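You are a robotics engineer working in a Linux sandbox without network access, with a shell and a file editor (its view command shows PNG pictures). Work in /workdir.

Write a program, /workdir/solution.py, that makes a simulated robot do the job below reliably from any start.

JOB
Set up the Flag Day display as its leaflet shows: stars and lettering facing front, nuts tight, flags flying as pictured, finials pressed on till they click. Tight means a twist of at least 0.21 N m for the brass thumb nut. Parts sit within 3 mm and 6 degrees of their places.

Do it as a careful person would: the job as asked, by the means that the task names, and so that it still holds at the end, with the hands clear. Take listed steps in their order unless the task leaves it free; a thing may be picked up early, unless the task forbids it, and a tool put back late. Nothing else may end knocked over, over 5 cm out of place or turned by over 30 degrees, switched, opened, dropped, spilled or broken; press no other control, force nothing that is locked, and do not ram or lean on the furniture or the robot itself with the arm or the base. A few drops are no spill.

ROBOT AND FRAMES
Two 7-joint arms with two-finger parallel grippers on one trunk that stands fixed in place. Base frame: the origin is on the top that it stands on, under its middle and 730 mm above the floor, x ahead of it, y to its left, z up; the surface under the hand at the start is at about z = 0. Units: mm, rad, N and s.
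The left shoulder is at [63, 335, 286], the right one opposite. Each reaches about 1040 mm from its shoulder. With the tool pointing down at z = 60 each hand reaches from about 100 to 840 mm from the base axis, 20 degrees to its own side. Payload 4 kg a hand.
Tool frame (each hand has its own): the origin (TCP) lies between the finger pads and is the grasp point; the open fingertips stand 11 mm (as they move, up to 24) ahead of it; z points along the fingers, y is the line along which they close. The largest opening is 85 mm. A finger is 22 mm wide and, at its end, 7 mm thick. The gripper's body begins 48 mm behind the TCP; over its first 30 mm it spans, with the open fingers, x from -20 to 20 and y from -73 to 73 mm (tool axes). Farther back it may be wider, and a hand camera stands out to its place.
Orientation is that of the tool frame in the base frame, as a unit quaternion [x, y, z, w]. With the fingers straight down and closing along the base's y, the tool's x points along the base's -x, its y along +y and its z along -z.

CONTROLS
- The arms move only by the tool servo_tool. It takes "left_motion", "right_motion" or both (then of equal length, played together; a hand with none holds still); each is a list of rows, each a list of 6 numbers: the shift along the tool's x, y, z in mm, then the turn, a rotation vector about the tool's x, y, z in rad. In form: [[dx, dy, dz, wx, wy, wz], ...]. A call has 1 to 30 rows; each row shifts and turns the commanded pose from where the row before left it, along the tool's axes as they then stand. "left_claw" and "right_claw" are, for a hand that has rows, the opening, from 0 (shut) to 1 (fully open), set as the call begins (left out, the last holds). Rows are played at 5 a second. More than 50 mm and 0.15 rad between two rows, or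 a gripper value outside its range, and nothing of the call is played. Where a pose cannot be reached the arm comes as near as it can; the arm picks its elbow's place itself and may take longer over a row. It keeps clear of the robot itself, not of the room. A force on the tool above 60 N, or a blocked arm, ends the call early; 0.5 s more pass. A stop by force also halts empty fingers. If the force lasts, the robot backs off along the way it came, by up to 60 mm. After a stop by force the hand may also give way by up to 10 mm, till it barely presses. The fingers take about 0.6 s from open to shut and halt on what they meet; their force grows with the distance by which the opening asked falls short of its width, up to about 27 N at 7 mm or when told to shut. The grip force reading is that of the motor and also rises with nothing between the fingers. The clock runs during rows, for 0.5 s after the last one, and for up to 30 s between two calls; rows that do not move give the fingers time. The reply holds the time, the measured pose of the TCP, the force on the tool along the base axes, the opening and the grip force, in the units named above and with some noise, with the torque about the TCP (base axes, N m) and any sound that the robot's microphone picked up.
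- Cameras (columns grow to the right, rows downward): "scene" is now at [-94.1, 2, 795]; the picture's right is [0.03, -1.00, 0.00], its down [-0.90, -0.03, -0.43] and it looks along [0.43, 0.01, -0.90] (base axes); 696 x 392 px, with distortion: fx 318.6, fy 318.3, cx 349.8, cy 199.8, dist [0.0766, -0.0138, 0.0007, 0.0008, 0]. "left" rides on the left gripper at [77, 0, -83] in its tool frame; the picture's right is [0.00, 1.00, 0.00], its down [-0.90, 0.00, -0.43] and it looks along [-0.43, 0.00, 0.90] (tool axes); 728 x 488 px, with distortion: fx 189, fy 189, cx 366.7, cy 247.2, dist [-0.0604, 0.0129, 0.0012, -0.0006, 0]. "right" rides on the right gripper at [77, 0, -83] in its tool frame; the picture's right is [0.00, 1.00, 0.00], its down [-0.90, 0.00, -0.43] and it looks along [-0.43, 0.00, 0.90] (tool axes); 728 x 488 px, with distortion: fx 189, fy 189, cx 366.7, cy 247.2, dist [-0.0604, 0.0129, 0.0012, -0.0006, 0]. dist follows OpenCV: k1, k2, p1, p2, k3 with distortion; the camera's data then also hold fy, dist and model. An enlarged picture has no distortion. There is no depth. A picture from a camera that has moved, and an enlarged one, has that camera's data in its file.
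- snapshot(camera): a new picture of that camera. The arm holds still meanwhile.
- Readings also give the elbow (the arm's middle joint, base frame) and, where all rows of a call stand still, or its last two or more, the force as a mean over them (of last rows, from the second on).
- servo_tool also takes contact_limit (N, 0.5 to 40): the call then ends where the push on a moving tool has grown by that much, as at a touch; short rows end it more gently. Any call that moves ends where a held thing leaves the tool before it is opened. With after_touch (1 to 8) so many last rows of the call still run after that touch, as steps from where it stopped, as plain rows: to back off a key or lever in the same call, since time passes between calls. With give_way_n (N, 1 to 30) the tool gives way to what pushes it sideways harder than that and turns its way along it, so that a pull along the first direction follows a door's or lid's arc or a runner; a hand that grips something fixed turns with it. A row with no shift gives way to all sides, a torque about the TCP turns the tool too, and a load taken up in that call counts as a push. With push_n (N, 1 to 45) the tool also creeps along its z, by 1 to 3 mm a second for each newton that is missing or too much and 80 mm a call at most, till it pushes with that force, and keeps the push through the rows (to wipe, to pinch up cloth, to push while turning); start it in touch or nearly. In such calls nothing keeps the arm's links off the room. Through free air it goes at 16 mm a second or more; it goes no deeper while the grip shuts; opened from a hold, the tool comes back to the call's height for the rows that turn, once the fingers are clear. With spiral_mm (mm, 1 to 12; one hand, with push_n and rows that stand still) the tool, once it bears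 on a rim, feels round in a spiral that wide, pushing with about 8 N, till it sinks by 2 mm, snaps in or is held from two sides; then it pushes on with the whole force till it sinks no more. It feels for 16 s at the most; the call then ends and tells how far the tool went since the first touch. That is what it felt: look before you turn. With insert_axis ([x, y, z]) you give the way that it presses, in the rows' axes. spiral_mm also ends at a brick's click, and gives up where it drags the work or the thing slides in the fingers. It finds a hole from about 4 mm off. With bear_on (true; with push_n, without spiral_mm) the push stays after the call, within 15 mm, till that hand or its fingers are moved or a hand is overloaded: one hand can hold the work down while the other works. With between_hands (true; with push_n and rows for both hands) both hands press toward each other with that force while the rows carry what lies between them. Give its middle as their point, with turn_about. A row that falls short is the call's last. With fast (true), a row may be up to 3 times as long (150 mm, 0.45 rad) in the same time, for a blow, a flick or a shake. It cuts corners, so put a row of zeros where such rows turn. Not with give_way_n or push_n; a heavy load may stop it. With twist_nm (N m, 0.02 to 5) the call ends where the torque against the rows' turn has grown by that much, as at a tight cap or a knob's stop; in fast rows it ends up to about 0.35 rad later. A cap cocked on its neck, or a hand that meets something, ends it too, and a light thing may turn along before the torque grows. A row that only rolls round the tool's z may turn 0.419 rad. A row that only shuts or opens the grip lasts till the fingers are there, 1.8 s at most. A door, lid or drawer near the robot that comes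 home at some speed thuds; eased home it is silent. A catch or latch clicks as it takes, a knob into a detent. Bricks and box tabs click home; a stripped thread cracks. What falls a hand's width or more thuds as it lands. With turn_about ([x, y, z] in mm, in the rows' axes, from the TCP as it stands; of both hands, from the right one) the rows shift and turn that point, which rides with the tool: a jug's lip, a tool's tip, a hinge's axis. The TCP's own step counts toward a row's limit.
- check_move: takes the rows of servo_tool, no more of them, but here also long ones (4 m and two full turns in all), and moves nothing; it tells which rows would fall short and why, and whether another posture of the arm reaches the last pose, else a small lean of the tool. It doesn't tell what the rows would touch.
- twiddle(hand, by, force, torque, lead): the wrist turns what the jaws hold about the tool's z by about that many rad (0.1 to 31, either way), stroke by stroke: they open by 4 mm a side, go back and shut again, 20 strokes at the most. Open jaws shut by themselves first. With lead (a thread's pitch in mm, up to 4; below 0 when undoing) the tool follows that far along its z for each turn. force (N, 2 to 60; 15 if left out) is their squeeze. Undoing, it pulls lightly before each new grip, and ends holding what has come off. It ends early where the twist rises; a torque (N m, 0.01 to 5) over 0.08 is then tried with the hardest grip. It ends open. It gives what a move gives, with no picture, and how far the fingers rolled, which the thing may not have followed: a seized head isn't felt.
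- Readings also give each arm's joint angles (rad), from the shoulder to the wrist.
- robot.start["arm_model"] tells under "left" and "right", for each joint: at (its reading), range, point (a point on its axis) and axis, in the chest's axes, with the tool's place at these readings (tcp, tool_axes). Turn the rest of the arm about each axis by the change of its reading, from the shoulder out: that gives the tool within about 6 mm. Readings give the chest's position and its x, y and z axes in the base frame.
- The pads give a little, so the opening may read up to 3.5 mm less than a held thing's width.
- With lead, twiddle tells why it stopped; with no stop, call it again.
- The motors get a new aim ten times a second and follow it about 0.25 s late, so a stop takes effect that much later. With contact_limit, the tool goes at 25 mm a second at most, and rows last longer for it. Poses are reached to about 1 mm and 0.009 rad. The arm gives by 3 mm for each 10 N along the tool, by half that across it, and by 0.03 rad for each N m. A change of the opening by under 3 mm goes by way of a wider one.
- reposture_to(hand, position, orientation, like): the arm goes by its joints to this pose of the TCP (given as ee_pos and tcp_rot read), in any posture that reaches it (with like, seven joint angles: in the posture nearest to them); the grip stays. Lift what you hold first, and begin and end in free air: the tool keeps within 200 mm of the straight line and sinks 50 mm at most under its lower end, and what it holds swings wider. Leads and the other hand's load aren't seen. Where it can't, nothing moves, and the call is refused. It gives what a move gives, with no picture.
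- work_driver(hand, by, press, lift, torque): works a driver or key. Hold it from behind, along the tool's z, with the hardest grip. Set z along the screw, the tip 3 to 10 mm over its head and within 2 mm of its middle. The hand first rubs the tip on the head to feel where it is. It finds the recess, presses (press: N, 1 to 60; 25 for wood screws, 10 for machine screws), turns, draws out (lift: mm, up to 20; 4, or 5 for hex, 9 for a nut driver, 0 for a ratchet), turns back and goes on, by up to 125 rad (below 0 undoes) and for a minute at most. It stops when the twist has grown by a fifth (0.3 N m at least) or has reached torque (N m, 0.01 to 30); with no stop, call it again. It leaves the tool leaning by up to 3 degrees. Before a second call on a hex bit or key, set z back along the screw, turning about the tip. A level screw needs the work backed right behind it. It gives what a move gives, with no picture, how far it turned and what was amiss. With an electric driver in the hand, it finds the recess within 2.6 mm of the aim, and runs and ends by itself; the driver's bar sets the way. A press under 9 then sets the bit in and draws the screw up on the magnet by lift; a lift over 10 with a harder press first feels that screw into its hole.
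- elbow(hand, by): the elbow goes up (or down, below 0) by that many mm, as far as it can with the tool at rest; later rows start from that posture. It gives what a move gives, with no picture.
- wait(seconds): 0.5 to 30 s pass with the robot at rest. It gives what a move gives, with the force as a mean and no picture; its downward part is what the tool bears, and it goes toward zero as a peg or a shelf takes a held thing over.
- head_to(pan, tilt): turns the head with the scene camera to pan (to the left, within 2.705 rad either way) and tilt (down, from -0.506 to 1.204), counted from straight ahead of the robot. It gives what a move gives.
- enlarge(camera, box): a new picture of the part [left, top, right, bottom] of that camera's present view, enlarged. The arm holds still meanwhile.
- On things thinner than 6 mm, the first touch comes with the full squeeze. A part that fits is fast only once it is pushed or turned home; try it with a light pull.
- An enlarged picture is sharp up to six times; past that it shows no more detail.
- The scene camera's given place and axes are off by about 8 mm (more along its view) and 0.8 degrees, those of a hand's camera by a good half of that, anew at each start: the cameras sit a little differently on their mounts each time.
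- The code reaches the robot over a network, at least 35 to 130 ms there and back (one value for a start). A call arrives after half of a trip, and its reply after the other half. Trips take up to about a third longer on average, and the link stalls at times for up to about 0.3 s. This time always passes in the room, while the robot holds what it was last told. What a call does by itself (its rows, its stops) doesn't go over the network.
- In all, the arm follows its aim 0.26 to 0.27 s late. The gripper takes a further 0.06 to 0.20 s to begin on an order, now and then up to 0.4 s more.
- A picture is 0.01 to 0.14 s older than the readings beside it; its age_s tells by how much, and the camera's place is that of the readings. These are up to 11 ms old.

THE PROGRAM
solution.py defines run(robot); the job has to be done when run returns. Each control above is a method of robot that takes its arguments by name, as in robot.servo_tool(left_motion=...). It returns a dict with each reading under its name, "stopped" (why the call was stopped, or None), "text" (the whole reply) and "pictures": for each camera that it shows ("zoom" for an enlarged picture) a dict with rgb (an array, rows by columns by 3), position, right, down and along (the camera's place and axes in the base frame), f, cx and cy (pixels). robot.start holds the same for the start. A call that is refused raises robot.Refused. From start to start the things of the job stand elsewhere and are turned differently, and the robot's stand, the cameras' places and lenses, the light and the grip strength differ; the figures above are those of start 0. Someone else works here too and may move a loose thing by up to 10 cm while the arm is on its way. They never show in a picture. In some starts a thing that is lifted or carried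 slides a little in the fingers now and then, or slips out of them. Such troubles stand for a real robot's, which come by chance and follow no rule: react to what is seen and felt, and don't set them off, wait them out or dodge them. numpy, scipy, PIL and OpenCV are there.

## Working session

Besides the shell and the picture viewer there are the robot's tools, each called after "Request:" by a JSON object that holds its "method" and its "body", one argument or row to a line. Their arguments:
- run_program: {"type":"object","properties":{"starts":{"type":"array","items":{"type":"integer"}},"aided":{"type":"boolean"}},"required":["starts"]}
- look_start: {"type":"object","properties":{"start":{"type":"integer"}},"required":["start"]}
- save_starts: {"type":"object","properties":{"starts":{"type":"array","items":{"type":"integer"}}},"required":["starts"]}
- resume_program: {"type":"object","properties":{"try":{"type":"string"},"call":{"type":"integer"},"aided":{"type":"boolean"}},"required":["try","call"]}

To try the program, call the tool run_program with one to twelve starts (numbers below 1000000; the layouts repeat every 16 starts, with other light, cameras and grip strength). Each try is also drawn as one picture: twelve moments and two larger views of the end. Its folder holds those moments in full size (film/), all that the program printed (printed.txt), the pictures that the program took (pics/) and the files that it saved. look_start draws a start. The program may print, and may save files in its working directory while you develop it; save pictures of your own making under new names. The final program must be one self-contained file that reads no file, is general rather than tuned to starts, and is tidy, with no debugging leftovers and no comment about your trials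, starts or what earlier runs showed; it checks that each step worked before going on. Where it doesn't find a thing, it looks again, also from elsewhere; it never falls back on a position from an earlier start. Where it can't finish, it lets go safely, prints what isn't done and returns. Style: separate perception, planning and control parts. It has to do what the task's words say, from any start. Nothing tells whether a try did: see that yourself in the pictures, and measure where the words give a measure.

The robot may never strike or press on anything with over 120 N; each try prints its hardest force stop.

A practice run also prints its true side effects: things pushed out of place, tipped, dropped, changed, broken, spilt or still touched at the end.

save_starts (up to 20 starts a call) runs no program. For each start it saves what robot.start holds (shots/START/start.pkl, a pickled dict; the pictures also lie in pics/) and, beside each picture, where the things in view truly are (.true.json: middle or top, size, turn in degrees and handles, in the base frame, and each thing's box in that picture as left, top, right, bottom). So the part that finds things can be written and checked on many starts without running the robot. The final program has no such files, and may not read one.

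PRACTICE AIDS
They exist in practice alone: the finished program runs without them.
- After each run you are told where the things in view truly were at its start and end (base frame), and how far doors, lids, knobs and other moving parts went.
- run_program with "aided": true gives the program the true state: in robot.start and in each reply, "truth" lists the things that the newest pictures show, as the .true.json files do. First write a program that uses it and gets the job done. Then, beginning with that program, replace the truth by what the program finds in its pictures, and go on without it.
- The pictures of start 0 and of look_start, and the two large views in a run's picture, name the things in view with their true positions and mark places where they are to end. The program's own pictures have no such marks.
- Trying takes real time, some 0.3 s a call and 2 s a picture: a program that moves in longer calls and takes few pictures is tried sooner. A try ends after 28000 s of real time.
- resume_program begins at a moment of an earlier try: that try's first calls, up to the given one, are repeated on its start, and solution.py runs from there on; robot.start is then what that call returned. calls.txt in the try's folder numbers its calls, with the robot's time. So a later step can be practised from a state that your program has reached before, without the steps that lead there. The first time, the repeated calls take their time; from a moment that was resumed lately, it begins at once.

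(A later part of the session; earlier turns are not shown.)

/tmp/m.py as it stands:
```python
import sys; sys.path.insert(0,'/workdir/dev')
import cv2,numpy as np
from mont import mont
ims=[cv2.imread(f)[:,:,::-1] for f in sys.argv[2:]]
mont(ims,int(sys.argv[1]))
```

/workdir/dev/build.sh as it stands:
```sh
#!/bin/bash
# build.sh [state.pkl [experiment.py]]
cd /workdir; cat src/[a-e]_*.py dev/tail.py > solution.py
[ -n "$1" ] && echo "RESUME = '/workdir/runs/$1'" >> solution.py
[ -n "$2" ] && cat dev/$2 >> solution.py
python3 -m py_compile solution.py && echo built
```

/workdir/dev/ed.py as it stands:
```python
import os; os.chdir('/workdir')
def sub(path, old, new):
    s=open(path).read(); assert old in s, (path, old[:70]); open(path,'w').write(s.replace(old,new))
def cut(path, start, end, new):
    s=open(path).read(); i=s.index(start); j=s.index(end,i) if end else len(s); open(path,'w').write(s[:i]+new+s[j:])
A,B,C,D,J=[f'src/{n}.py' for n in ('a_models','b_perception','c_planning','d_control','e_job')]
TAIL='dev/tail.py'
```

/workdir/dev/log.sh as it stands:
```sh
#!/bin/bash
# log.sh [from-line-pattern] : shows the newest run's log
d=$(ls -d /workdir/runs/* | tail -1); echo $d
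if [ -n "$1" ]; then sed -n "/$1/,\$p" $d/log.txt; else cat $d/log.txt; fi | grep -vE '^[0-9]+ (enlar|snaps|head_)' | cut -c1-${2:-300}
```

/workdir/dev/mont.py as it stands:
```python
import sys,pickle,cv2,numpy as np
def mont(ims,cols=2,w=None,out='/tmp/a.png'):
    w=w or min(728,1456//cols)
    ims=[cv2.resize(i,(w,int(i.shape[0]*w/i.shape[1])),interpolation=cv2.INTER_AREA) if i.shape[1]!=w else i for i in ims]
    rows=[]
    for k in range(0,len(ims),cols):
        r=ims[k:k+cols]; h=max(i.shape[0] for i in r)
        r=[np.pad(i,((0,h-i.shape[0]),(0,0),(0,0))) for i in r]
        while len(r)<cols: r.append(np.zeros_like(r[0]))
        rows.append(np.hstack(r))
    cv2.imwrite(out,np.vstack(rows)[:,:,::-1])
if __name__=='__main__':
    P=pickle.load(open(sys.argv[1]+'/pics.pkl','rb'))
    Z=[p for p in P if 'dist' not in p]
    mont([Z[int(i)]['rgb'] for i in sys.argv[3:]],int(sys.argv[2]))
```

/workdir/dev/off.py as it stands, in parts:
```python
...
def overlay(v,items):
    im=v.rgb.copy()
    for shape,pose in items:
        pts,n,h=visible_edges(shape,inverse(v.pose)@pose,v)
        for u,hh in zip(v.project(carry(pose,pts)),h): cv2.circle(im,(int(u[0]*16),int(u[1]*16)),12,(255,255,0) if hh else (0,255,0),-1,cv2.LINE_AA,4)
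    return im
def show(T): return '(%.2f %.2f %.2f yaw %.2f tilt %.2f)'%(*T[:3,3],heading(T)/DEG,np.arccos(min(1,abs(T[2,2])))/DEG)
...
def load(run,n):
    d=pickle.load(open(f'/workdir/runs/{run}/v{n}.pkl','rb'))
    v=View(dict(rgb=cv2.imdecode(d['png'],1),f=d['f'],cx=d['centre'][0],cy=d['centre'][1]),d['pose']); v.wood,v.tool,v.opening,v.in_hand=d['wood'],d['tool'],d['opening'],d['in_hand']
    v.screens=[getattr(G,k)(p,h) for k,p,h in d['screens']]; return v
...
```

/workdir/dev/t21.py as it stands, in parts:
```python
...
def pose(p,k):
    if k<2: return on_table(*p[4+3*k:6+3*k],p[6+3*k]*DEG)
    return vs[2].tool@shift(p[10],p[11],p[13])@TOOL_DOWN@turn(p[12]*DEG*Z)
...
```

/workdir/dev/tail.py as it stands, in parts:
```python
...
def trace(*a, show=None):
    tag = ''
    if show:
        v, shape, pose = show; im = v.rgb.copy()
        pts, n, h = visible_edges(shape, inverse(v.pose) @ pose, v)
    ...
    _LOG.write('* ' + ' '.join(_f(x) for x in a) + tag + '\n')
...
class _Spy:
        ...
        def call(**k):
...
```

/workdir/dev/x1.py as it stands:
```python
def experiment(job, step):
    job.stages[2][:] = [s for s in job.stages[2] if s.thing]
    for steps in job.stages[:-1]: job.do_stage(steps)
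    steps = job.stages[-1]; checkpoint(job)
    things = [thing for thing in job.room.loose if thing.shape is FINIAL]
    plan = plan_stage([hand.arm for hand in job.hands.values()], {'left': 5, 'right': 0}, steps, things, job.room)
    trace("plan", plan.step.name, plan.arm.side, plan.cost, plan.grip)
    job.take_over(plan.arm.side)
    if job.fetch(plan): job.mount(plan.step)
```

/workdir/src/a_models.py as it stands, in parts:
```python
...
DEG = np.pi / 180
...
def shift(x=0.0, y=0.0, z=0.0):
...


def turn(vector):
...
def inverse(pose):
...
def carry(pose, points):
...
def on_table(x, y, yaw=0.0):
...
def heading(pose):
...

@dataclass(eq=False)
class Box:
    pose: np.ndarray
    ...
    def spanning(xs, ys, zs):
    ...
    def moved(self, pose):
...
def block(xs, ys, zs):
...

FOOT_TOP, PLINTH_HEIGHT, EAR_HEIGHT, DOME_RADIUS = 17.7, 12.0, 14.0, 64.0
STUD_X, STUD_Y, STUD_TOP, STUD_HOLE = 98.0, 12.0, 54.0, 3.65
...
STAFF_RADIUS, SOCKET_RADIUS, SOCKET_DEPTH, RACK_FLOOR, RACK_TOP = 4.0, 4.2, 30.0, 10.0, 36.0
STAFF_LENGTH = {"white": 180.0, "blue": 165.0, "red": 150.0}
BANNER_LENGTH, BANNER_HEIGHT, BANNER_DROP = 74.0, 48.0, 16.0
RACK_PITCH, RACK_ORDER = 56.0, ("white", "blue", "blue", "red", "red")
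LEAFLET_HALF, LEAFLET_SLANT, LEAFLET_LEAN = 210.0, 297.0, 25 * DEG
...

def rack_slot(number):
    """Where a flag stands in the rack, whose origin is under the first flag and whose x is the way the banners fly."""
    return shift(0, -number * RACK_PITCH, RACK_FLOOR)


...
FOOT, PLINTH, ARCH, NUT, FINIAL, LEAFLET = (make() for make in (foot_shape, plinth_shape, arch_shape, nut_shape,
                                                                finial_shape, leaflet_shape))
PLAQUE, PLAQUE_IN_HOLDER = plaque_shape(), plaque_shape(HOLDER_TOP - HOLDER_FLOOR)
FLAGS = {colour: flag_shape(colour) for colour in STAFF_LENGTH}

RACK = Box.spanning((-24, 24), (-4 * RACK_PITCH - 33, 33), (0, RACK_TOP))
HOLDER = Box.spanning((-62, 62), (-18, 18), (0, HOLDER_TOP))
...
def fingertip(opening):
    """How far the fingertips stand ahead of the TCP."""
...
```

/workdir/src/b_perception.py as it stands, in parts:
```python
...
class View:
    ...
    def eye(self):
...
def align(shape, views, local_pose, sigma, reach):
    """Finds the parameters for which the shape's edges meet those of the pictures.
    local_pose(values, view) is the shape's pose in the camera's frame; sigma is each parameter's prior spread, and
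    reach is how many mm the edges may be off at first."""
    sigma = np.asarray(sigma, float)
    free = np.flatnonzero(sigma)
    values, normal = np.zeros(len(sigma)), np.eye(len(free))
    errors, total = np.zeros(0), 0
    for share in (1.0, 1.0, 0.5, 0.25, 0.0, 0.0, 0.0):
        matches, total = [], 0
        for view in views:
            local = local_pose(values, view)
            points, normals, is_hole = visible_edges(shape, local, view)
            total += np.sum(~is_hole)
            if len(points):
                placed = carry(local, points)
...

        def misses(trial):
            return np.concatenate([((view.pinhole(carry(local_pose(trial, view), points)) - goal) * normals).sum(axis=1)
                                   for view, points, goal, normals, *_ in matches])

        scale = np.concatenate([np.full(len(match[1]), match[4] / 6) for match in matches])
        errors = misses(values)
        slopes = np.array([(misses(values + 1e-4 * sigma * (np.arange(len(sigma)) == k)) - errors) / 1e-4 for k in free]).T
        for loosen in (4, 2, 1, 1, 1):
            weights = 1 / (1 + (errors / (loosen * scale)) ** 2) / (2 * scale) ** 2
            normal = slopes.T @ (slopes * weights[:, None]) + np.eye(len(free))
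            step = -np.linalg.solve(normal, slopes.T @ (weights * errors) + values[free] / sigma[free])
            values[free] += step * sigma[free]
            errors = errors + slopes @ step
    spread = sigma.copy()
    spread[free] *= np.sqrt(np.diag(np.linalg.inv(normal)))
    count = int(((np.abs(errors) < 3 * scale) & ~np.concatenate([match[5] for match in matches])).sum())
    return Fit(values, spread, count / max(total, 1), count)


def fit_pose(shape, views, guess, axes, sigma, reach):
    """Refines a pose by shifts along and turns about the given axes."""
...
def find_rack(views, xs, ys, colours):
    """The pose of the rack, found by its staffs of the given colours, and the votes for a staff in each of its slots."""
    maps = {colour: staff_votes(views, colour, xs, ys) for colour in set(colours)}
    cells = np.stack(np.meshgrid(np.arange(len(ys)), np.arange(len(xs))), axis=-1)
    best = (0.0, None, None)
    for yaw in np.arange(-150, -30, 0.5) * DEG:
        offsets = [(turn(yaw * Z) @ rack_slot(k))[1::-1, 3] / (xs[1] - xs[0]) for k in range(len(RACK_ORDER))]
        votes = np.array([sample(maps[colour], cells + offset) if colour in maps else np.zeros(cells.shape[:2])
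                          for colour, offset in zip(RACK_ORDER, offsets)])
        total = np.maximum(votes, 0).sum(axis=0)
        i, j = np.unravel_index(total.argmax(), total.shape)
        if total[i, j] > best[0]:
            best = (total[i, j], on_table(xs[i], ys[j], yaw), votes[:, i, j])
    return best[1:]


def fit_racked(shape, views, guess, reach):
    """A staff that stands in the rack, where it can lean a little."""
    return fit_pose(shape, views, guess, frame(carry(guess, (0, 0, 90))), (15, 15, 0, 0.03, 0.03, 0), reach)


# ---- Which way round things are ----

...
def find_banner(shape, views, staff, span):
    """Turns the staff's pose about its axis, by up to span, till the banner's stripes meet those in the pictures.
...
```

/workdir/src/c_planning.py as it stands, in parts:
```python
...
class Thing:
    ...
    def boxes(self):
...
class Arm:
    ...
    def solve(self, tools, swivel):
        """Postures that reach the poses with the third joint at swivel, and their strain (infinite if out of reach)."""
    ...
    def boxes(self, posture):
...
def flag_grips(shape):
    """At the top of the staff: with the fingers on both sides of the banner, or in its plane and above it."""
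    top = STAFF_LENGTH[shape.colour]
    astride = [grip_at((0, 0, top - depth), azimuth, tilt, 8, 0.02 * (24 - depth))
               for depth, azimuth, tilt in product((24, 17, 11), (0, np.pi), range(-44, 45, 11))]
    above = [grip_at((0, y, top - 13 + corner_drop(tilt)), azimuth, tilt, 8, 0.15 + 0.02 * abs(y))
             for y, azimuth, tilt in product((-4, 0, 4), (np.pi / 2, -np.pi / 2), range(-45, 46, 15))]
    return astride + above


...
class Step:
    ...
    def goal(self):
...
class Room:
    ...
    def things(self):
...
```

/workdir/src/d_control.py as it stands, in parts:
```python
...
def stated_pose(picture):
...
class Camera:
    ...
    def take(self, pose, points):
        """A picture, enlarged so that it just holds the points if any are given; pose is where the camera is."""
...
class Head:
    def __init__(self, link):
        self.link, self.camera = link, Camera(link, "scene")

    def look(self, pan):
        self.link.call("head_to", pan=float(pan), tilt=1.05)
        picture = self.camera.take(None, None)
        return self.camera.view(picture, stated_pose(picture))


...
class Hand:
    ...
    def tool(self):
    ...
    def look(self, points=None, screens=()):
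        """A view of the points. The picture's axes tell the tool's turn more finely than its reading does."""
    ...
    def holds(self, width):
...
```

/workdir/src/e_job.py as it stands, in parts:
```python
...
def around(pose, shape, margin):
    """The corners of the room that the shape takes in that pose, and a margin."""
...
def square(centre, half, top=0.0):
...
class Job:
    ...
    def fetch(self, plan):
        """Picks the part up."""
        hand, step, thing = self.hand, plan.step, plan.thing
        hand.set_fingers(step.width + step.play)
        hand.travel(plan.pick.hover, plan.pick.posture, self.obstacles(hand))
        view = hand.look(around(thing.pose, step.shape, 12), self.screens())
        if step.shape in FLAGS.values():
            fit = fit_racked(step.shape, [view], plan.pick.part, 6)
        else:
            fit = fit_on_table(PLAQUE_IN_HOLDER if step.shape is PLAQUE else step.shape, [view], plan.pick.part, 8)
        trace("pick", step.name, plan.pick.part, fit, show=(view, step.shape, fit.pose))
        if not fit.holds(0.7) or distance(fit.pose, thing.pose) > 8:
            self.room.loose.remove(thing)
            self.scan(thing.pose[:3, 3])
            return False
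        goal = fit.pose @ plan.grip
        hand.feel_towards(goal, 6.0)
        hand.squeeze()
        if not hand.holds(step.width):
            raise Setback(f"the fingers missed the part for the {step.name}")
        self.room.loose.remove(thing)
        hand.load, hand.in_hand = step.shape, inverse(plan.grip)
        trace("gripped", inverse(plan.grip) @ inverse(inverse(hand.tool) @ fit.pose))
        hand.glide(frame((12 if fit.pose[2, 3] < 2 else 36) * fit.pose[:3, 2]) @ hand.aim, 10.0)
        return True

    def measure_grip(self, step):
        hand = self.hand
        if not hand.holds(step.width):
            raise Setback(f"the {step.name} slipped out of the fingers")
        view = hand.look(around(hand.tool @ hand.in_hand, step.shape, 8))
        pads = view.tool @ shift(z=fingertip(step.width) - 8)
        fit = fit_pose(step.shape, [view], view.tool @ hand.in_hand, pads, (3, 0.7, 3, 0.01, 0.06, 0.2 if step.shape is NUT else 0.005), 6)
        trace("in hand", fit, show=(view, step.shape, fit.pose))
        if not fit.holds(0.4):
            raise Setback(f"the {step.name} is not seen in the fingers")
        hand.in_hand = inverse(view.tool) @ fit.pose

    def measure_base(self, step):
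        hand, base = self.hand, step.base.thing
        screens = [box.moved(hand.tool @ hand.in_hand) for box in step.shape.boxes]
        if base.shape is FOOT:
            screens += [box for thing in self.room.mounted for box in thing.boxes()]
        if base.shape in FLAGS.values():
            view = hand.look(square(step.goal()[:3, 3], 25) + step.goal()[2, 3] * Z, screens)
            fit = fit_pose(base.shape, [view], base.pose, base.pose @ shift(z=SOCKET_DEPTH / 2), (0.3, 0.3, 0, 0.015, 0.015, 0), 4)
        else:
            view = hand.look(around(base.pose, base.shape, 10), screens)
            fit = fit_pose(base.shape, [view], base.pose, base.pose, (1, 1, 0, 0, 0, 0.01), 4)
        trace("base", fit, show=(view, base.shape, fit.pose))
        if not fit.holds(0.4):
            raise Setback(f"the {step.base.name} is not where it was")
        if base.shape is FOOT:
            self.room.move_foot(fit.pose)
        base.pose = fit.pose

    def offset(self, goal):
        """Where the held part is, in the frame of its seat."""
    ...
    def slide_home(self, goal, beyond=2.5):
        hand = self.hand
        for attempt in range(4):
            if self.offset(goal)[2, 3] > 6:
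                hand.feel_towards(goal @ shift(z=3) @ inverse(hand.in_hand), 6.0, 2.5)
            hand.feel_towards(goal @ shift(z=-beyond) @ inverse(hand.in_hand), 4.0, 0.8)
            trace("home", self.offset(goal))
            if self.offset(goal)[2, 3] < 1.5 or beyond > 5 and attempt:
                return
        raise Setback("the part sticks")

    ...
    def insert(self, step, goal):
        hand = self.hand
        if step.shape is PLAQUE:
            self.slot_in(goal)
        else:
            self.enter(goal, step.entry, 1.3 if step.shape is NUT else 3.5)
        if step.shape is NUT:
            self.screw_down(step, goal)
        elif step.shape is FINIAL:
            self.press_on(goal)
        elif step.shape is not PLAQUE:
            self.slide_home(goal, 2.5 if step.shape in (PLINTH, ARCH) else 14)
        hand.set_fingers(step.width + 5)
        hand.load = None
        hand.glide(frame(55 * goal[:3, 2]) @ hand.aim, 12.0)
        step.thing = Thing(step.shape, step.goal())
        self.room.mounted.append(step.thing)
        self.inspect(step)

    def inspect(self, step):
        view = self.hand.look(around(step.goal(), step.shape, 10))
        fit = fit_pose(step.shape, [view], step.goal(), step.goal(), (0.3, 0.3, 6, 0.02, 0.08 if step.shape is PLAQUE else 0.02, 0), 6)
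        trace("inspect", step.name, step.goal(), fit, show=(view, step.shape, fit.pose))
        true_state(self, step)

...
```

View /tmp/a.png

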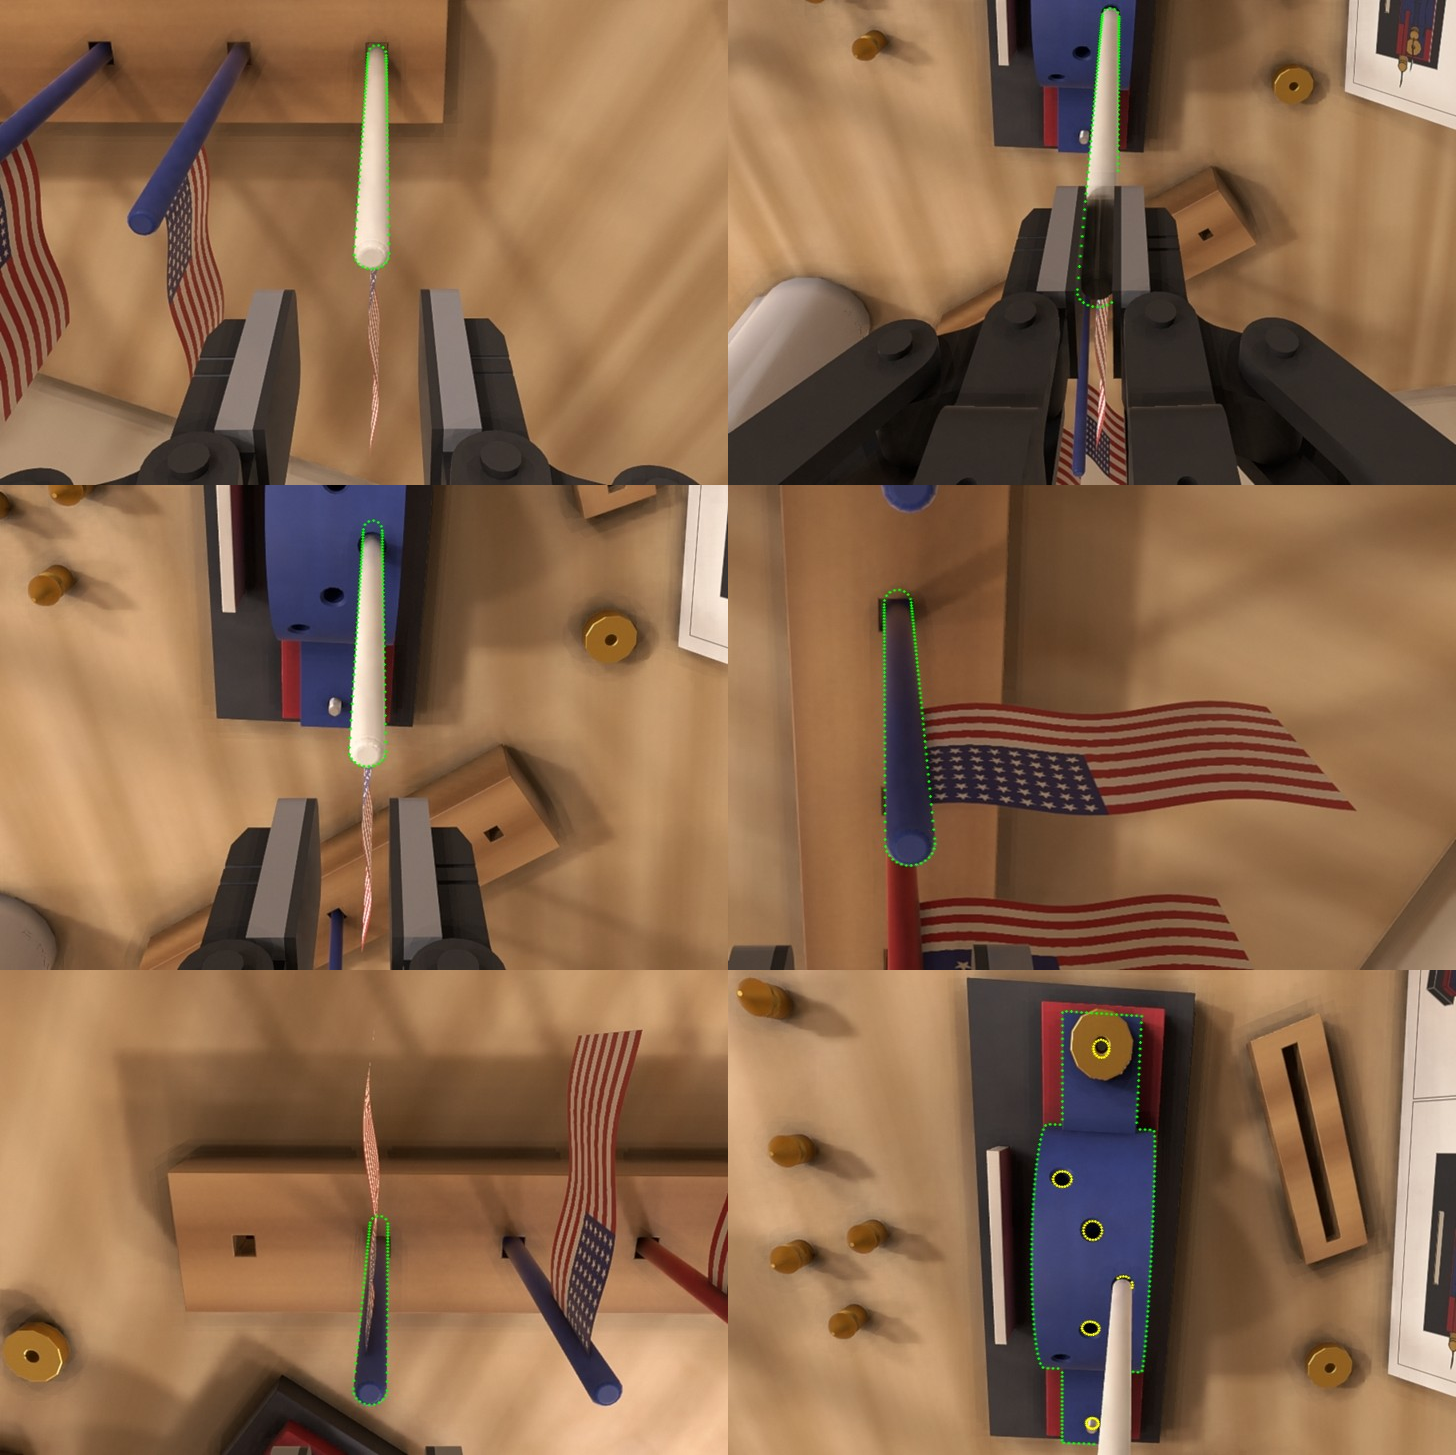

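```bash
cd /workdir; python3 - <<'EOF'
import json,glob
for k in (0,1,5):
    for f in glob.glob(f'shots/{k}/pics/*scene.true.json'):
        for t in json.load(open(f))['things']:
            if 'tin flag' in t['name'] or 'rack' in t['name'] or 'rest' in t['name'] or 'block' in t['name']: print(k,{a:b for a,b in t.items() if a!='box'})
print(sorted({t['name'] for f in glob.glob('shots/*/pics/*.true.json') for t in json.load(open(f))['things']}))
EOF
```

```text
0 {'name': 'red-staffed tin flag', 'centre': [223.0, -399.0, 84.0], 'size': [82.0, 8.0, 150.0], 'yaw': -66.0, 'tilt': 2, 'foot_top_z': [7.0, 160.0]}
0 {'name': 'blue-staffed tin flag', 'centre': [326.0, -353.0, 91.0], 'size': [82.0, 8.0, 165.0], 'yaw': -66.0, 'tilt': 2, 'foot_top_z': [7.0, 175.0]}
0 {'name': 'white-staffed tin flag', 'centre': [428.0, -307.0, 99.0], 'size': [82.0, 8.0, 180.0], 'yaw': -66.0, 'tilt': 2, 'foot_top_z': [7.0, 190.0]}
0 {'name': 'blue-staffed tin flag', 'centre': [377.0, -330.0, 91.0], 'size': [82.0, 8.0, 165.0], 'yaw': -66.0, 'tilt': 2, 'foot_top_z': [7.0, 175.0]}
0 {'name': 'red-staffed tin flag', 'centre': [274.0, -376.0, 84.0], 'size': [82.0, 8.0, 150.0], 'yaw': -66.0, 'tilt': 2, 'foot_top_z': [7.0, 160.0]}
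1 {'name': 'red-staffed tin flag', 'centre': [274.0, -316.0, 84.0], 'size': [82.0, 8.0, 150.0], 'yaw': -82.0, 'tilt': 2, 'foot_top_z': [7.0, 160.0]}
1 {'name': 'blue-staffed tin flag', 'centre': [385.0, -301.0, 91.0], 'size': [82.0, 8.0, 165.0], 'yaw': -82.0, 'tilt': 2, 'foot_top_z': [7.0, 175.0]}
1 {'name': 'white-staffed tin flag', 'centre': [496.0, -286.0, 99.0], 'size': [82.0, 8.0, 180.0], 'yaw': -82.0, 'tilt': 2, 'foot_top_z': [7.0, 190.0]}
1 {'name': 'blue-staffed tin flag', 'centre': [440.0, -293.0, 91.0], 'size': [82.0, 8.0, 165.0], 'yaw': -82.0, 'tilt': 2, 'foot_top_z': [7.0, 175.0]}
1 {'name': 'red-staffed tin flag', 'centre': [329.0, -308.0, 84.0], 'size': [82.0, 8.0, 150.0], 'yaw': -82.0, 'tilt': 2, 'foot_top_z': [7.0, 160.0]}
5 {'name': 'red-staffed tin flag', 'centre': [261.0, -322.0, 84.0], 'size': [82.0, 8.0, 150.0], 'yaw': -92.0, 'tilt': 2, 'foot_top_z': [7.0, 160.0]}
5 {'name': 'blue-staffed tin flag', 'centre': [373.0, -326.0, 91.0], 'size': [82.0, 8.0, 165.0], 'yaw': -92.0, 'tilt': 2, 'foot_top_z': [7.0, 175.0]}
5 {'name': 'white-staffed tin flag', 'centre': [485.0, -329.0, 99.0], 'size': [82.0, 8.0, 180.0], 'yaw': -92.0, 'tilt': 2, 'foot_top_z': [7.0, 190.0]}
5 {'name': 'blue-staffed tin flag', 'centre': [429.0, -327.0, 91.0], 'size': [82.0, 8.0, 165.0], 'yaw': -92.0, 'tilt': 2, 'foot_top_z': [7.0, 175.0]}
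5 {'name': 'red-staffed tin flag', 'centre': [317.0, -324.0, 84.0], 'size': [82.0, 8.0, 150.0], 'yaw': -92.0, 'tilt': 2, 'foot_top_z': [7.0, 160.0]}
['blue-staffed tin flag', 'brass thumb nut', 'cast iron foot', 'flag day plaque', 'gilt finial', 'red plinth', 'red-staffed tin flag', 'starred arch', 'white-staffed tin flag']
```

```bash
cd /workdir; cat > /tmp/e.py <<'EOF'
import sys; sys.path.insert(0,'/workdir/dev')
from ed import *
sub(A,"FOOT_TOP, PLINTH_HEIGHT, EAR_HEIGHT, DOME_RADIUS = 17.7,","FOOT_TOP, PLINTH_HEIGHT, EAR_HEIGHT, DOME_RADIUS = 17.8,")
sub(A,"RACK_PITCH, RACK_ORDER =","SAG = 2 * DEG       # a flag leans this much towards its banner, in the rack and in its socket\nRACK_PITCH, RACK_ORDER =")
cut(A,"def rack_slot(number):","@dataclass(eq=False)\nclass Shape",'''def sagged(pose, pivot):
    """A flag's pose once it has leant over about that height of its staff."""
    return pose @ shift(z=pivot) @ turn(SAG * Y) @ shift(z=-pivot)


def rack_slot(number):
    """Where a flag stands in the rack, whose origin is under the first flag and whose x is the way the banners fly."""
    return sagged(shift(0, -number * RACK_PITCH, RACK_FLOOR), 100)


''')
sub(A,"RACK = Box.spanning((-24, 24),","RACK = Box.spanning((-27, 21),")
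sub(B,"[(turn(yaw * Z) @ rack_slot(k))[1::-1, 3] / (xs[1] - xs[0]) for k","[carry(turn(yaw * Z), (0, -k * RACK_PITCH, 0))[1::-1] / (xs[1] - xs[0]) for k")
cut(B,"def fit_racked(","# ---- Which way",'''def fit_staff(shape, views, guess, slack, reach):
    """A staff that stands in a hole, whose place is known to within slack, and that can lean a little."""
    return fit_pose(shape, views, guess, guess @ shift(z=SOCKET_DEPTH / 2), (slack, slack, 0, 0.02, 0.02, 0), reach)


''')
# outline bias as a nuisance parameter
sub(B,'''    values, normal = np.zeros(len(sigma)), np.eye(len(free))
''','''    values, normal = np.zeros(len(sigma)), np.eye(len(free) + 1)
''')
sub(B,'''        for loosen in (4, 2, 1, 1, 1):
            weights = 1 / (1 + (errors / (loosen * scale)) ** 2) / (2 * scale) ** 2
            normal = slopes.T @ (slopes * weights[:, None]) + np.eye(len(free))
            step = -np.linalg.solve(normal, slopes.T @ (weights * errors) + values[free] / sigma[free])
            values[free] += step * sigma[free]
            errors = errors + slopes @ step
    spread = sigma.copy()
    spread[free] *= np.sqrt(np.diag(np.linalg.inv(normal)))
    count = int(((np.abs(errors) < 3 * scale) & ~np.concatenate([match[5] for match in matches])).sum())
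''','''        on_outline = ~np.concatenate([match[5] for match in matches])
        slopes, swell = np.c_[slopes, 0.5 * on_outline], 0.0        # blur makes all of an outline swell or shrink a little
        for loosen in (4, 2, 1, 1, 1):
            weights = 1 / (1 + (errors / (loosen * scale)) ** 2) / (2 * scale) ** 2
            normal = slopes.T @ (slopes * weights[:, None]) + np.eye(len(free) + 1)
            step = -np.linalg.solve(normal, slopes.T @ (weights * errors) + np.append(values[free] / sigma[free], swell))
            values[free] += step[:-1] * sigma[free]
            errors, swell = errors + slopes @ step, swell + step[-1]
    spread = sigma.copy()
    spread[free] *= np.sqrt(np.diag(np.linalg.inv(normal)))[:-1]
    count = int(((np.abs(errors) < 3 * scale) & on_outline).sum())
''')
EOF
python3 /tmp/e.py; cat > dev/t23.py <<'EOF'
from off import *
R='024_start0'; ims=[]
def f(fit): return 'sup %.2f n %d v %s mr %s sd %s top %s'%(fit.support,fit.count,fit.values[:3],fit.values[3:6]*1e3,fit.spread[:3],carry(fit.pose,(0,0,165)))
rack=on_table(412,-272.52,-65.5*DEG)
for n,k,c in ((134,0,'white'),(153,2,'blue'),(157,1,'blue')):
    v=load(R,n); g=rack@rack_slot(k); sh=FLAGS[c]
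    v.screens+=[RACK.moved(rack), sh.boxes[1].moved(g)]
    fit=fit_staff(sh,[v],g,3,7); print(n,f(fit), show(fit.pose), carry(fit.pose,(37,0,STAFF_LENGTH[c]/2))); ims.append(overlay(v,[(sh,fit.pose)]))
    p,a=find_banner(sh,[v],fit.pose,0.5); print('  banner',heading(p)/DEG,a)
v=load(R,141); sh=FLAGS['white']
for lean in (0,0.035):
  for sz in (3,1.5):
    pads=v.tool@shift(z=fingertip(8)-8)
    fit=fit_pose(sh,[v],v.tool@v.in_hand@shift(z=165)@turn(lean*Y)@shift(z=-165),pads,(3,.7,sz,.01,.06,.005),6); print(f(fit),fit.pose[:3,3])
ims.append(overlay(v,[(sh,fit.pose)]))
cv2.imwrite('/tmp/a.png',np.vstack([np.hstack(ims[:2]),np.hstack(ims[2:4])])[:,:,::-1])
EOF
cd dev; ls ../runs/024_start0/v*; python3 t23.py
```

```text
../runs/024_start0/v112.pkl
../runs/024_start0/v119.pkl
../runs/024_start0/v120.pkl
../runs/024_start0/v129.pkl
../runs/024_start0/v134.pkl
../runs/024_start0/v141.pkl
../runs/024_start0/v142.pkl
../runs/024_start0/v150.pkl
../runs/024_start0/v153.pkl
../runs/024_start0/v155.pkl
../runs/024_start0/v157.pkl
../runs/024_start0/v159.pkl
134 sup 1.00 n 85 v [0.66 0.71 0.  ] mr [0.77 4.69 0.  ] sd [1.88 0.11 0.  ] top [ 414.05 -275.57  174.91] (411.45 -269.58 10.04 yaw -65.50 tilt 2.27) [ 428.2  -306.49   98.51]
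  banner -65.64790224443733 0.04289130847173237
153 sup 0.71 n 60 v [ 1.55 -0.95  0.  ] mr [-5.56 -0.27  0.  ] sd [0.12 1.78 0.  ] top [ 311.55 -322.44  174.91] (308.34 -317.63 10.01 yaw -65.50 tilt 2.01) [ 325.28 -353.68   91.18]
  banner -66.1482234395993 0.8557697131770324
157 sup 0.74 n 39 v [0.3  0.06 0.  ] mr [3.56 4.87 0.  ] sd [2.02 0.26 0.  ] top [ 361.98 -298.94  174.92] (359.80 -292.73 10.05 yaw -65.50 tilt 2.29) [ 376.22 -329.48   91.02]
  banner -64.14633577021887 0.048388644659521966
sup 0.85 n 93 v [-0.35  0.5  -1.29] mr [ 2.71 42.25 -0.03] sd [1.56 0.13 1.74] top [372.99 -77.08 280.04] [374.34 -70.25 115.19]
sup 0.85 n 93 v [-0.88  0.46 -0.59] mr [ 2.56 44.21 -0.04] sd [1.11 0.11 1.23] top [372.87 -77.6  279.34] [374.29 -70.46 114.5 ]
sup 0.85 n 93 v [-0.46  0.49 -1.14] mr [ 2.69  7.48 -0.04] sd [1.56 0.13 1.74] top [372.97 -77.15 279.89] [374.33 -70.29 115.04]
sup 0.85 n 93 v [-1.07  0.44 -0.58] mr [ 2.41 10.17 -0.04] sd [1.11 0.11 1.23] top [372.82 -77.75 279.33] [374.3  -70.46 114.5 ]
```

```bash
cd /workdir; cat > /tmp/e.py <<'EOF'
import sys; sys.path.insert(0,'/workdir/dev')
from ed import *
sub(J,'''            fit = fit_racked(step.shape, [view], plan.pick.part, 6)
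''','''            view.screens += self.room.stands + thing.boxes()[1:]
            fit = fit_staff(step.shape, [view], plan.pick.part, 3, 6)
''')
sub(J,"if not fit.holds(0.7) or distance","if not fit.holds(0.4 if step.shape in FLAGS.values() else 0.7) or distance")
sub(J,'''            view = hand.look(square(step.goal()[:3, 3], 25) + step.goal()[2, 3] * Z, screens)
            fit = fit_pose(base.shape, [view], base.pose, base.pose @ shift(z=SOCKET_DEPTH / 2), (0.3, 0.3, 0, 0.015, 0.015, 0), 4)
''','''            screens += step.base.base.thing.boxes() + base.boxes()[1:]
            view = hand.look(carry(step.goal(), block((-25, 25), (-25, 25), (-60, 30))), screens)
            fit = fit_staff(base.shape, [view], base.pose, 0.4, 6)
''')
sub(J,"(3, 0.7, 3, 0.01, 0.06,","(2, 0.7, 2, 0.01, 0.06,")
sub(J,"step.thing = Thing(step.shape, step.goal())","step.thing = Thing(step.shape, sagged(step.goal(), SOCKET_DEPTH / 2) if step.shape in FLAGS.values() else step.goal())")
sub(J,'''self.slide_home(goal, 2.5 if step.shape in (PLINTH, ARCH) else 14)''','self.slide_home(goal, 4.0)')
sub(J," or beyond > 5 and attempt:",":")
sub(J,"if self.offset(goal)[2, 3] < 1.5:","if self.offset(goal)[2, 3] < 2.5:")
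sub(J,'''        view = self.hand.look(around(step.goal(), step.shape, 10))
        fit = fit_pose(step.shape, [view], step.goal(), step.goal(), (0.3, 0.3, 6, 0.02, 0.08 if step.shape is PLAQUE else 0.02, 0), 6)
        trace("inspect", step.name, step.goal(), fit, show=(view, step.shape, fit.pose))
''','''        if step.shape in FLAGS.values():
            view = self.head.look(0.0, around(step.goal(), step.shape, 25))
            view.screens = step.base.thing.boxes() + self.hand.arm.boxes(self.hand.posture)
            fit = fit_pose(step.shape, [view], step.thing.pose, step.thing.pose, (15, 15, 0, 0.02, 0.02, 0), 16)
            pose, agreement = find_banner(step.shape, [view], fit.pose, np.pi / 2)
            trace("banner", heading(inverse(fit.pose) @ pose) / DEG, agreement)
        else:
            view = self.hand.look(around(step.goal(), step.shape, 10))
            fit = fit_pose(step.shape, [view], step.goal(), step.goal(), (0.3, 0.3, 6, 0.02, 0.08 if step.shape is PLAQUE else 0.02, 0), 6)
        trace("inspect", step.name, step.goal(), fit, show=(view, step.shape, fit.pose))
''')
sub(C,"azimuth, tilt, 8, 0.02 * (24 - depth))","azimuth, tilt, 8, 0.02 * (24 - depth) + 0.03 * azimuth)")
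sub(D,'''    def look(self, pan):
        self.link.call("head_to", pan=float(pan), tilt=1.05)
        picture = self.camera.take(None, None)
        return self.camera.view(picture, stated_pose(picture))
''','''    def look(self, pan, points=None):
        if pan != self.pan:
            self.link.call("head_to", pan=float(pan), tilt=1.05)
            self.pan, self.pose = pan, None
        if self.pose is None and points is not None:
            self.look(pan)
        picture = self.camera.take(self.pose, points)
        self.pose = stated_pose(picture)
        return self.camera.view(picture, self.pose)
''')
sub(D,'''        self.link, self.camera = link, Camera(link, "scene")
''','''        self.link, self.camera = link, Camera(link, "scene")
        self.pan, self.pose = None, None
''')
sub('dev/x1.py',"    for steps in job.stages[:-1]:","    for t in job.room.things():\n        if t.shape in FLAGS.values(): t.pose = sagged(t.pose, 100 if t in job.room.loose else 15)\n    for steps in job.stages[:-1]:")
EOF
python3 /tmp/e.py; dev/build.sh 024_start0/state_150.pkl x1.py
```

```text
built
```

Request:
{"method": "resume_program", "body": {
  "try": "024_start0",
  "call": 150,
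  "aided": true
}}

```text
start 0: the program ran to its end; ended at 435 s after 70 calls; force stops 0; side effects: fan flag5 is still touched; picture: runs/025_start0/film.png
truly, at the start (base frame, mm): cast iron foot middle [348.0, -69.0, 27.0], turned -102.0 degrees; red plinth middle [265.0, 150.0, 6.0], turned -8.0 degrees; starred arch middle [235.0, 265.0, 32.0], turned 169.0 degrees; red-staffed tin flag middle [223.0, -399.0, 84.0], turned -66.0 degrees; blue-staffed tin flag middle [326.0, -353.0, 91.0], turned -66.0 degrees; white-staffed tin flag middle [428.0, -307.0, 99.0], turned -66.0 degrees; blue-staffed tin flag middle [377.0, -330.0, 91.0], turned -66.0 degrees; red-staffed tin flag middle [274.0, -376.0, 84.0], turned -66.0 degrees; flag day plaque middle [482.0, -39.0, 26.0], turned -79.0 degrees; gilt finial middle [220.0, 73.0, 17.0], turned -150.0 degrees; gilt finial middle [184.0, -49.0, 17.0], turned 157.0 degrees; gilt finial middle [206.0, 6.0, 17.0], turned 161.0 degrees; gilt finial middle [202.0, -91.0, 17.0], turned 179.0 degrees; gilt finial middle [230.0, -45.0, 17.0], turned -150.0 degrees; brass thumb nut middle [490.0, 74.0, 7.0], turned -176.0 degrees; brass thumb nut middle [487.0, -169.0, 7.0], turned -169.0 degrees
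truly, at the end (base frame, mm): cast iron foot middle [348.0, -69.0, 27.0], turned -103.0 degrees; red plinth middle [359.0, -71.0, 24.0], turned 78.0 degrees; starred arch middle [359.0, -72.0, 62.0], turned -102.0 degrees; red-staffed tin flag middle [223.0, -399.0, 84.0], turned -66.0 degrees; blue-staffed tin flag middle [344.0, -150.0, 122.0], turned -100.0 degrees; white-staffed tin flag middle [368.0, -114.0, 153.0], turned -100.0 degrees; blue-staffed tin flag middle [378.0, 5.0, 122.0], turned 74.0 degrees; red-staffed tin flag middle [320.0, -190.0, 104.0], turned -102.0 degrees; flag day plaque middle [309.0, -60.0, 27.0], turned -103.0 degrees; gilt finial middle [220.0, 73.0, 17.0], turned -150.0 degrees; gilt finial middle [184.0, -49.0, 17.0], turned 157.0 degrees; gilt finial middle [206.0, 6.0, 17.0], turned 161.0 degrees; gilt finial middle [202.0, -91.0, 17.0], turned 179.0 degrees; gilt finial middle [230.0, -45.0, 17.0], turned -150.0 degrees; brass thumb nut middle [381.0, 24.0, 51.0], turned 148.0 degrees; brass thumb nut middle [487.0, -169.0, 7.0], turned -169.0 degrees
~~~~^^^^^^^^^^^^^^^^^^^^
  File "solution.py", line 1810, in experiment
    for steps in job.stages[:-1]: job.do_stage(steps)
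                                  ~~~~~~~~~~~~^^^^^^^
  File "solution.py", line 1696, in do_stage
    self.mount(plan.step)
    ~~~~~~~~~~^^^^^^^^^^^
  File "solution.py", line 1630, in mount
    self.insert(step, goal)
    ~~~~~~~~~~~^^^^^^^^^^^^
  File "solution.py", line 1666, in insert
    self.slide_home(goal, 4.0)
    ~~~~~~~~~~~~~~~^^^^^^^^^^^
  File "solution.py", line 1586, in slide_home
    raise Setback("the part sticks")
<run_path>.Setback: the part sticks
```

```bash
cd /workdir; dev/log.sh "" 230 | grep -vE "^[0-9]+ (repos|servo  |servo .claw)"
```

```text
/workdir/runs/025_start0
# checkpoint 150
* plan right blue flag right 0.20 <-0.00 0.00 176.35 | 180.00 0.00 90.00>
* pick right blue flag <308.64 -315.79 10.06 | 0.00 2.00 -65.50> fit[sup 0.66 n 56 v [ 1.09 -1.39  0.  ] mr [-7.4  2.   0. ] sd [0.13 1.74 0.  ]] @o001
154 servo {lim: 6.0} 13r[-0.02 3.4 54.97] r t332 p[310.8 -322.5 186.4] F[0.6 0.1 0.4] w21.6 g0 
* gripped <-0.61 -0.57 -0.22 | 0.07 0.07 -0.09>
* in hand fit[sup 0.40 n 61 v [-0.59  0.44  1.75] mr [0.  4.5 0. ] sd [0.99 0.09 1.23]] @o002
* base fit[sup 0.72 n 229 v [ 0.   -0.48  0.  ] mr [0.  0.  0.6] sd [0.05 0.03 0.  ]] @o003
# checkpoint 161
163 servo {lim: 3.0} 13r[0.04 -0.0 9.0] r t346 p[340.3 -159.1 252.5] F[-0.4 -0.8 0.0] w8.0 g27  row 9 (right) TOUCH
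* enter <-1.17 0.50 27.81 | 0.19 0.22 0.09>
165 servo {lim: 3.0} 8r[0.02 -0.0 5.31] r t348 p[340.3 -160.1 252.1] F[0.0 0.2 0.1] w8.0 g27  row 4 (right) TOUCH
* enter <-0.10 0.66 27.81 | 0.19 0.22 0.09>
167 servo {lim: 3.0} 8r[0.02 -0.0 5.31] r t351 p[339.9 -158.3 249.8] F[-0.2 0.2 -0.2] w8.0 g26 
* enter <-0.83 -0.08 25.05 | 0.19 0.22 0.09>
168 servo {lim: 6.0} 10r[0.49 -0.06 21.0] r t354 p[342.6 -150.3 229.7] F[-0.1 -0.6 -0.7] w8.0 g27 
169 servo {lim: 4.0} 10r[0.03 -0.0 7.0] r t356 p[343.9 -148.8 225.3] F[-0.4 -1.0 1.1] w8.0 g27  row 10 (right) TOUCH
* home <-0.95 1.83 -1.46 | 0.19 0.22 0.09>
* banner -0.50 0.97
* inspect right blue flag <355.93 -84.45 61.22 | 1.21 21.97 -98.99> fit[sup 1.00 n 63 v [-0.31  7.58  0.  ] mr [-5.7 -4.8  0. ] sd [ 7.59 11.03  0.  ]] @o004
  truth {'name': 'blue-staffed tin flag', 'centre': [344.0, -150.0, 122.0], 'size': [82.0, 8.0, 165.0], 'yaw': -100.0, 'tilt': 24, 'foot_top_z': [30.0, 214.0]}
# checkpoint 174
* plan left blue flag right 0.15 <0.00 -0.00 165.35 | 180.00 0.00 -0.00>
* pick left blue flag <359.59 -292.56 10.06 | 0.00 2.00 -65.50> fit[sup 0.71 n 42 v [-0.15  0.31  0.  ] mr [2.7 3.1 0. ] sd [2.   0.23 0.  ]] @o005
179 servo {lim: 6.0} 13r[2.3 0.12 54.96] r t371 p[362.5 -298.3 175.4] F[0.9 0.4 -0.9] w21.6 g0 
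* gripped <0.32 -0.36 -0.21 | 0.11 -0.17 0.16>
* in hand fit[sup 0.61 n 54 v [0.02 0.87 0.41] mr [ 4.2 -1.3 -0. ] sd [1.36 0.13 1.56]] @o006
* base fit[sup 0.91 n 171 v [0.44 0.58 0.  ] mr [ 0.   0.  -0.6] sd [0.07 0.06 0.  ]] @o007
# checkpoint 186
188 servo {lim: 3.0} 13r[-0.01 -0.04 9.0] r t387 p[375.4 10.2 237.6] F[0.6 -0.4 -0.6] w8.1 g27 
* enter <-0.02 -0.05 24.60 | -0.26 0.10 0.09>
189 servo {lim: 6.0} 10r[-0.03 -0.09 21.0] r t390 p[375.4 1.9 217.4] F[-0.8 0.4 -0.2] w8.1 g27 
190 servo {lim: 4.0} 10r[-0.01 -0.03 7.0] r t392 p[374.2 0.8 215.2] F[-0.3 -0.2 -0.7] w8.1 g27  row 9 (right) TOUCH
* home <-0.08 -1.09 0.29 | -0.33 0.01 0.07>
* banner -1.50 0.97
* inspect left blue flag <361.80 -60.11 61.22 | -1.21 21.97 74.51> fit[sup 0.98 n 40 v [ 1.81 -7.4   0.  ] mr [-5.5  7.8  0. ] sd [ 8.69 10.52  0.  ]] @o008
  truth {'name': 'blue-staffed tin flag', 'centre': [344.0, -150.0, 122.0], 'size': [82.0, 8.0, 165.0], 'yaw': -100.0, 'tilt': 24, 'foot_top_z': [30.0, 214.0]}
  truth {'name': 'blue-staffed tin flag', 'centre': [378.0, 5.0, 122.0], 'size': [82.0, 8.0, 165.0], 'yaw': 74.0, 'tilt': 24, 'foot_top_z': [30.0, 214.0]}
# checkpoint 193
* plan right red flag right 0.56 <-0.00 2.30 162.85 | 180.00 15.00 90.00>
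* pick right red flag <257.68 -339.01 10.06 | 0.00 2.00 -65.50> fit[sup 0.96 n 98 v [ 0.91 -2.89  0.  ] mr [-18.5   0.    0. ] sd [0.06 1.63 0.  ]] @o009
199 servo {lim: 6.0} 13r[14.56 2.83 53.07] r t407 p[262.4 -343.9 171.8] F[0.7 0.4 -0.6] w21.6 g0 
* gripped <0.33 -0.16 0.76 | -0.14 -0.01 0.07>
* in hand fit[sup 0.42 n 65 v [0.29 0.36 2.23] mr [  4.1 -14.4  -0.3] sd [1.03 0.09 1.37]] @o010
* base fit[sup 0.87 n 251 v [-0.61 -0.47  0.  ] mr [0.  0.  0.6] sd [0.05 0.03 0.  ]] @o011
# checkpoint 206
208 servo {lim: 3.0} 13r[2.2 -0.04 8.73] r t420 p[313.7 -222.4 192.2] F[-0.1 0.0 0.8] w8.2 g27  row 12 (right) TOUCH
* enter <0.62 0.74 26.57 | 0.09 -0.13 -0.07>
210 servo {lim: 3.0} 7r[1.0 -0.02 3.95] r t423 p[312.9 -221.7 192.6] F[1.3 -0.2 0.9] w8.2 g27  row 6 (right) TOUCH
* enter <-0.03 -0.19 26.50 | 0.09 -0.13 -0.07>
212 servo {lim: 3.0} 7r[0.98 -0.02 3.88] r t426 p[313.9 -222.5 191.9] F[-0.5 -0.1 -0.5] w8.2 g27  row 6 (right) TOUCH
* enter <0.82 0.83 26.40 | 0.05 -0.11 0.03>
213 servo {lim: 6.0} 11r[5.62 -0.11 22.72] r t427 p[314.4 -222.7 191.7] F[-0.4 -0.7 0.6] w8.2 g27  row 2 (right) TOUCH
214 servo {lim: 4.0} 29r[7.33 -0.14 29.5] r t428 p[314.4 -222.7 191.6] F[0.4 -1.3 0.9] w8.2 g27  row 3 (right) TOUCH
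* home <1.14 1.49 26.24 | 0.09 -0.13 -0.07>
215 servo {lim: 6.0} 11r[5.59 -0.11 22.61] r t429 p[314.4 -222.7 191.7] F[-0.3 -0.4 0.5] w8.2 g27  row 3 (right) TOUCH
216 servo {lim: 4.0} 29r[7.31 -0.14 29.4] r t430 p[313.3 -222.1 191.9] F[-0.2 0.1 0.3] w8.2 g26  row 3 (right) TOUCH
* home <0.63 0.16 26.21 | 0.05 -0.11 0.03>
217 servo {lim: 6.0} 11r[5.57 -0.11 22.51] r t432 p[313.7 -221.9 192.2] F[-0.2 -0.1 -0.2] w8.2 g27  row 2 (right) TOUCH
218 servo {lim: 4.0} 29r[7.28 -0.14 29.29] r t433 p[313.8 -222.0 192.1] F[0.2 -0.7 0.4] w8.2 g26  row 3 (right) TOUCH
* home <0.39 0.75 26.22 | 0.09 -0.13 -0.07>
219 servo {lim: 6.0} 11r[5.57 -0.11 22.51] r t434 p[314.1 -222.2 192.1] F[-0.1 -0.8 0.4] w8.2 g27  row 3 (right) TOUCH
220 servo {lim: 4.0} 29r[7.28 -0.14 29.29] r t435 p[313.6 -221.9 192.3] F[0.2 -0.2 0.3] w8.2 g27  row 3 (right) TOUCH
* home <0.16 0.41 26.32 | 0.05 -0.11 0.03>
Traceback (most recent call last):
  File "solution.py", line 1799, in run
    experiment(job, step, **extra)
    ~~~~~~~~~~^^^^^^^^^^^^^^^^^^^^
  File "solution.py", line 1810, in experiment
    for steps in job.stages[:-1]: job.do_stage(steps)
                                  ~~~~~~~~~~~~^^^^^^^
  File "solution.py", line 1696, in do_stage
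    self.mount(plan.step)
    ~~~~~~~~~~^^^^^^^^^^^
  File "solution.py", line 1630, in mount
    self.insert(step, goal)
    ~~~~~~~~~~~^^^^^^^^^^^^
  File "solution.py", line 1666, in insert
    self.slide_home(goal, 4.0)
    ~~~~~~~~~~~~~~~^^^^^^^^^^^
  File "solution.py", line 1586, in slide_home
    raise Setback("the part sticks")
<run_path>.Setback: the part sticks
END real 225 s
```

```bash
cd /workdir/runs/025_start0; python3 /tmp/m.py 2 o010.jpg o011.jpg o002.jpg o003.jpg o004.jpg film/$(ls film | tail -1)
```

```text
(no output)
```

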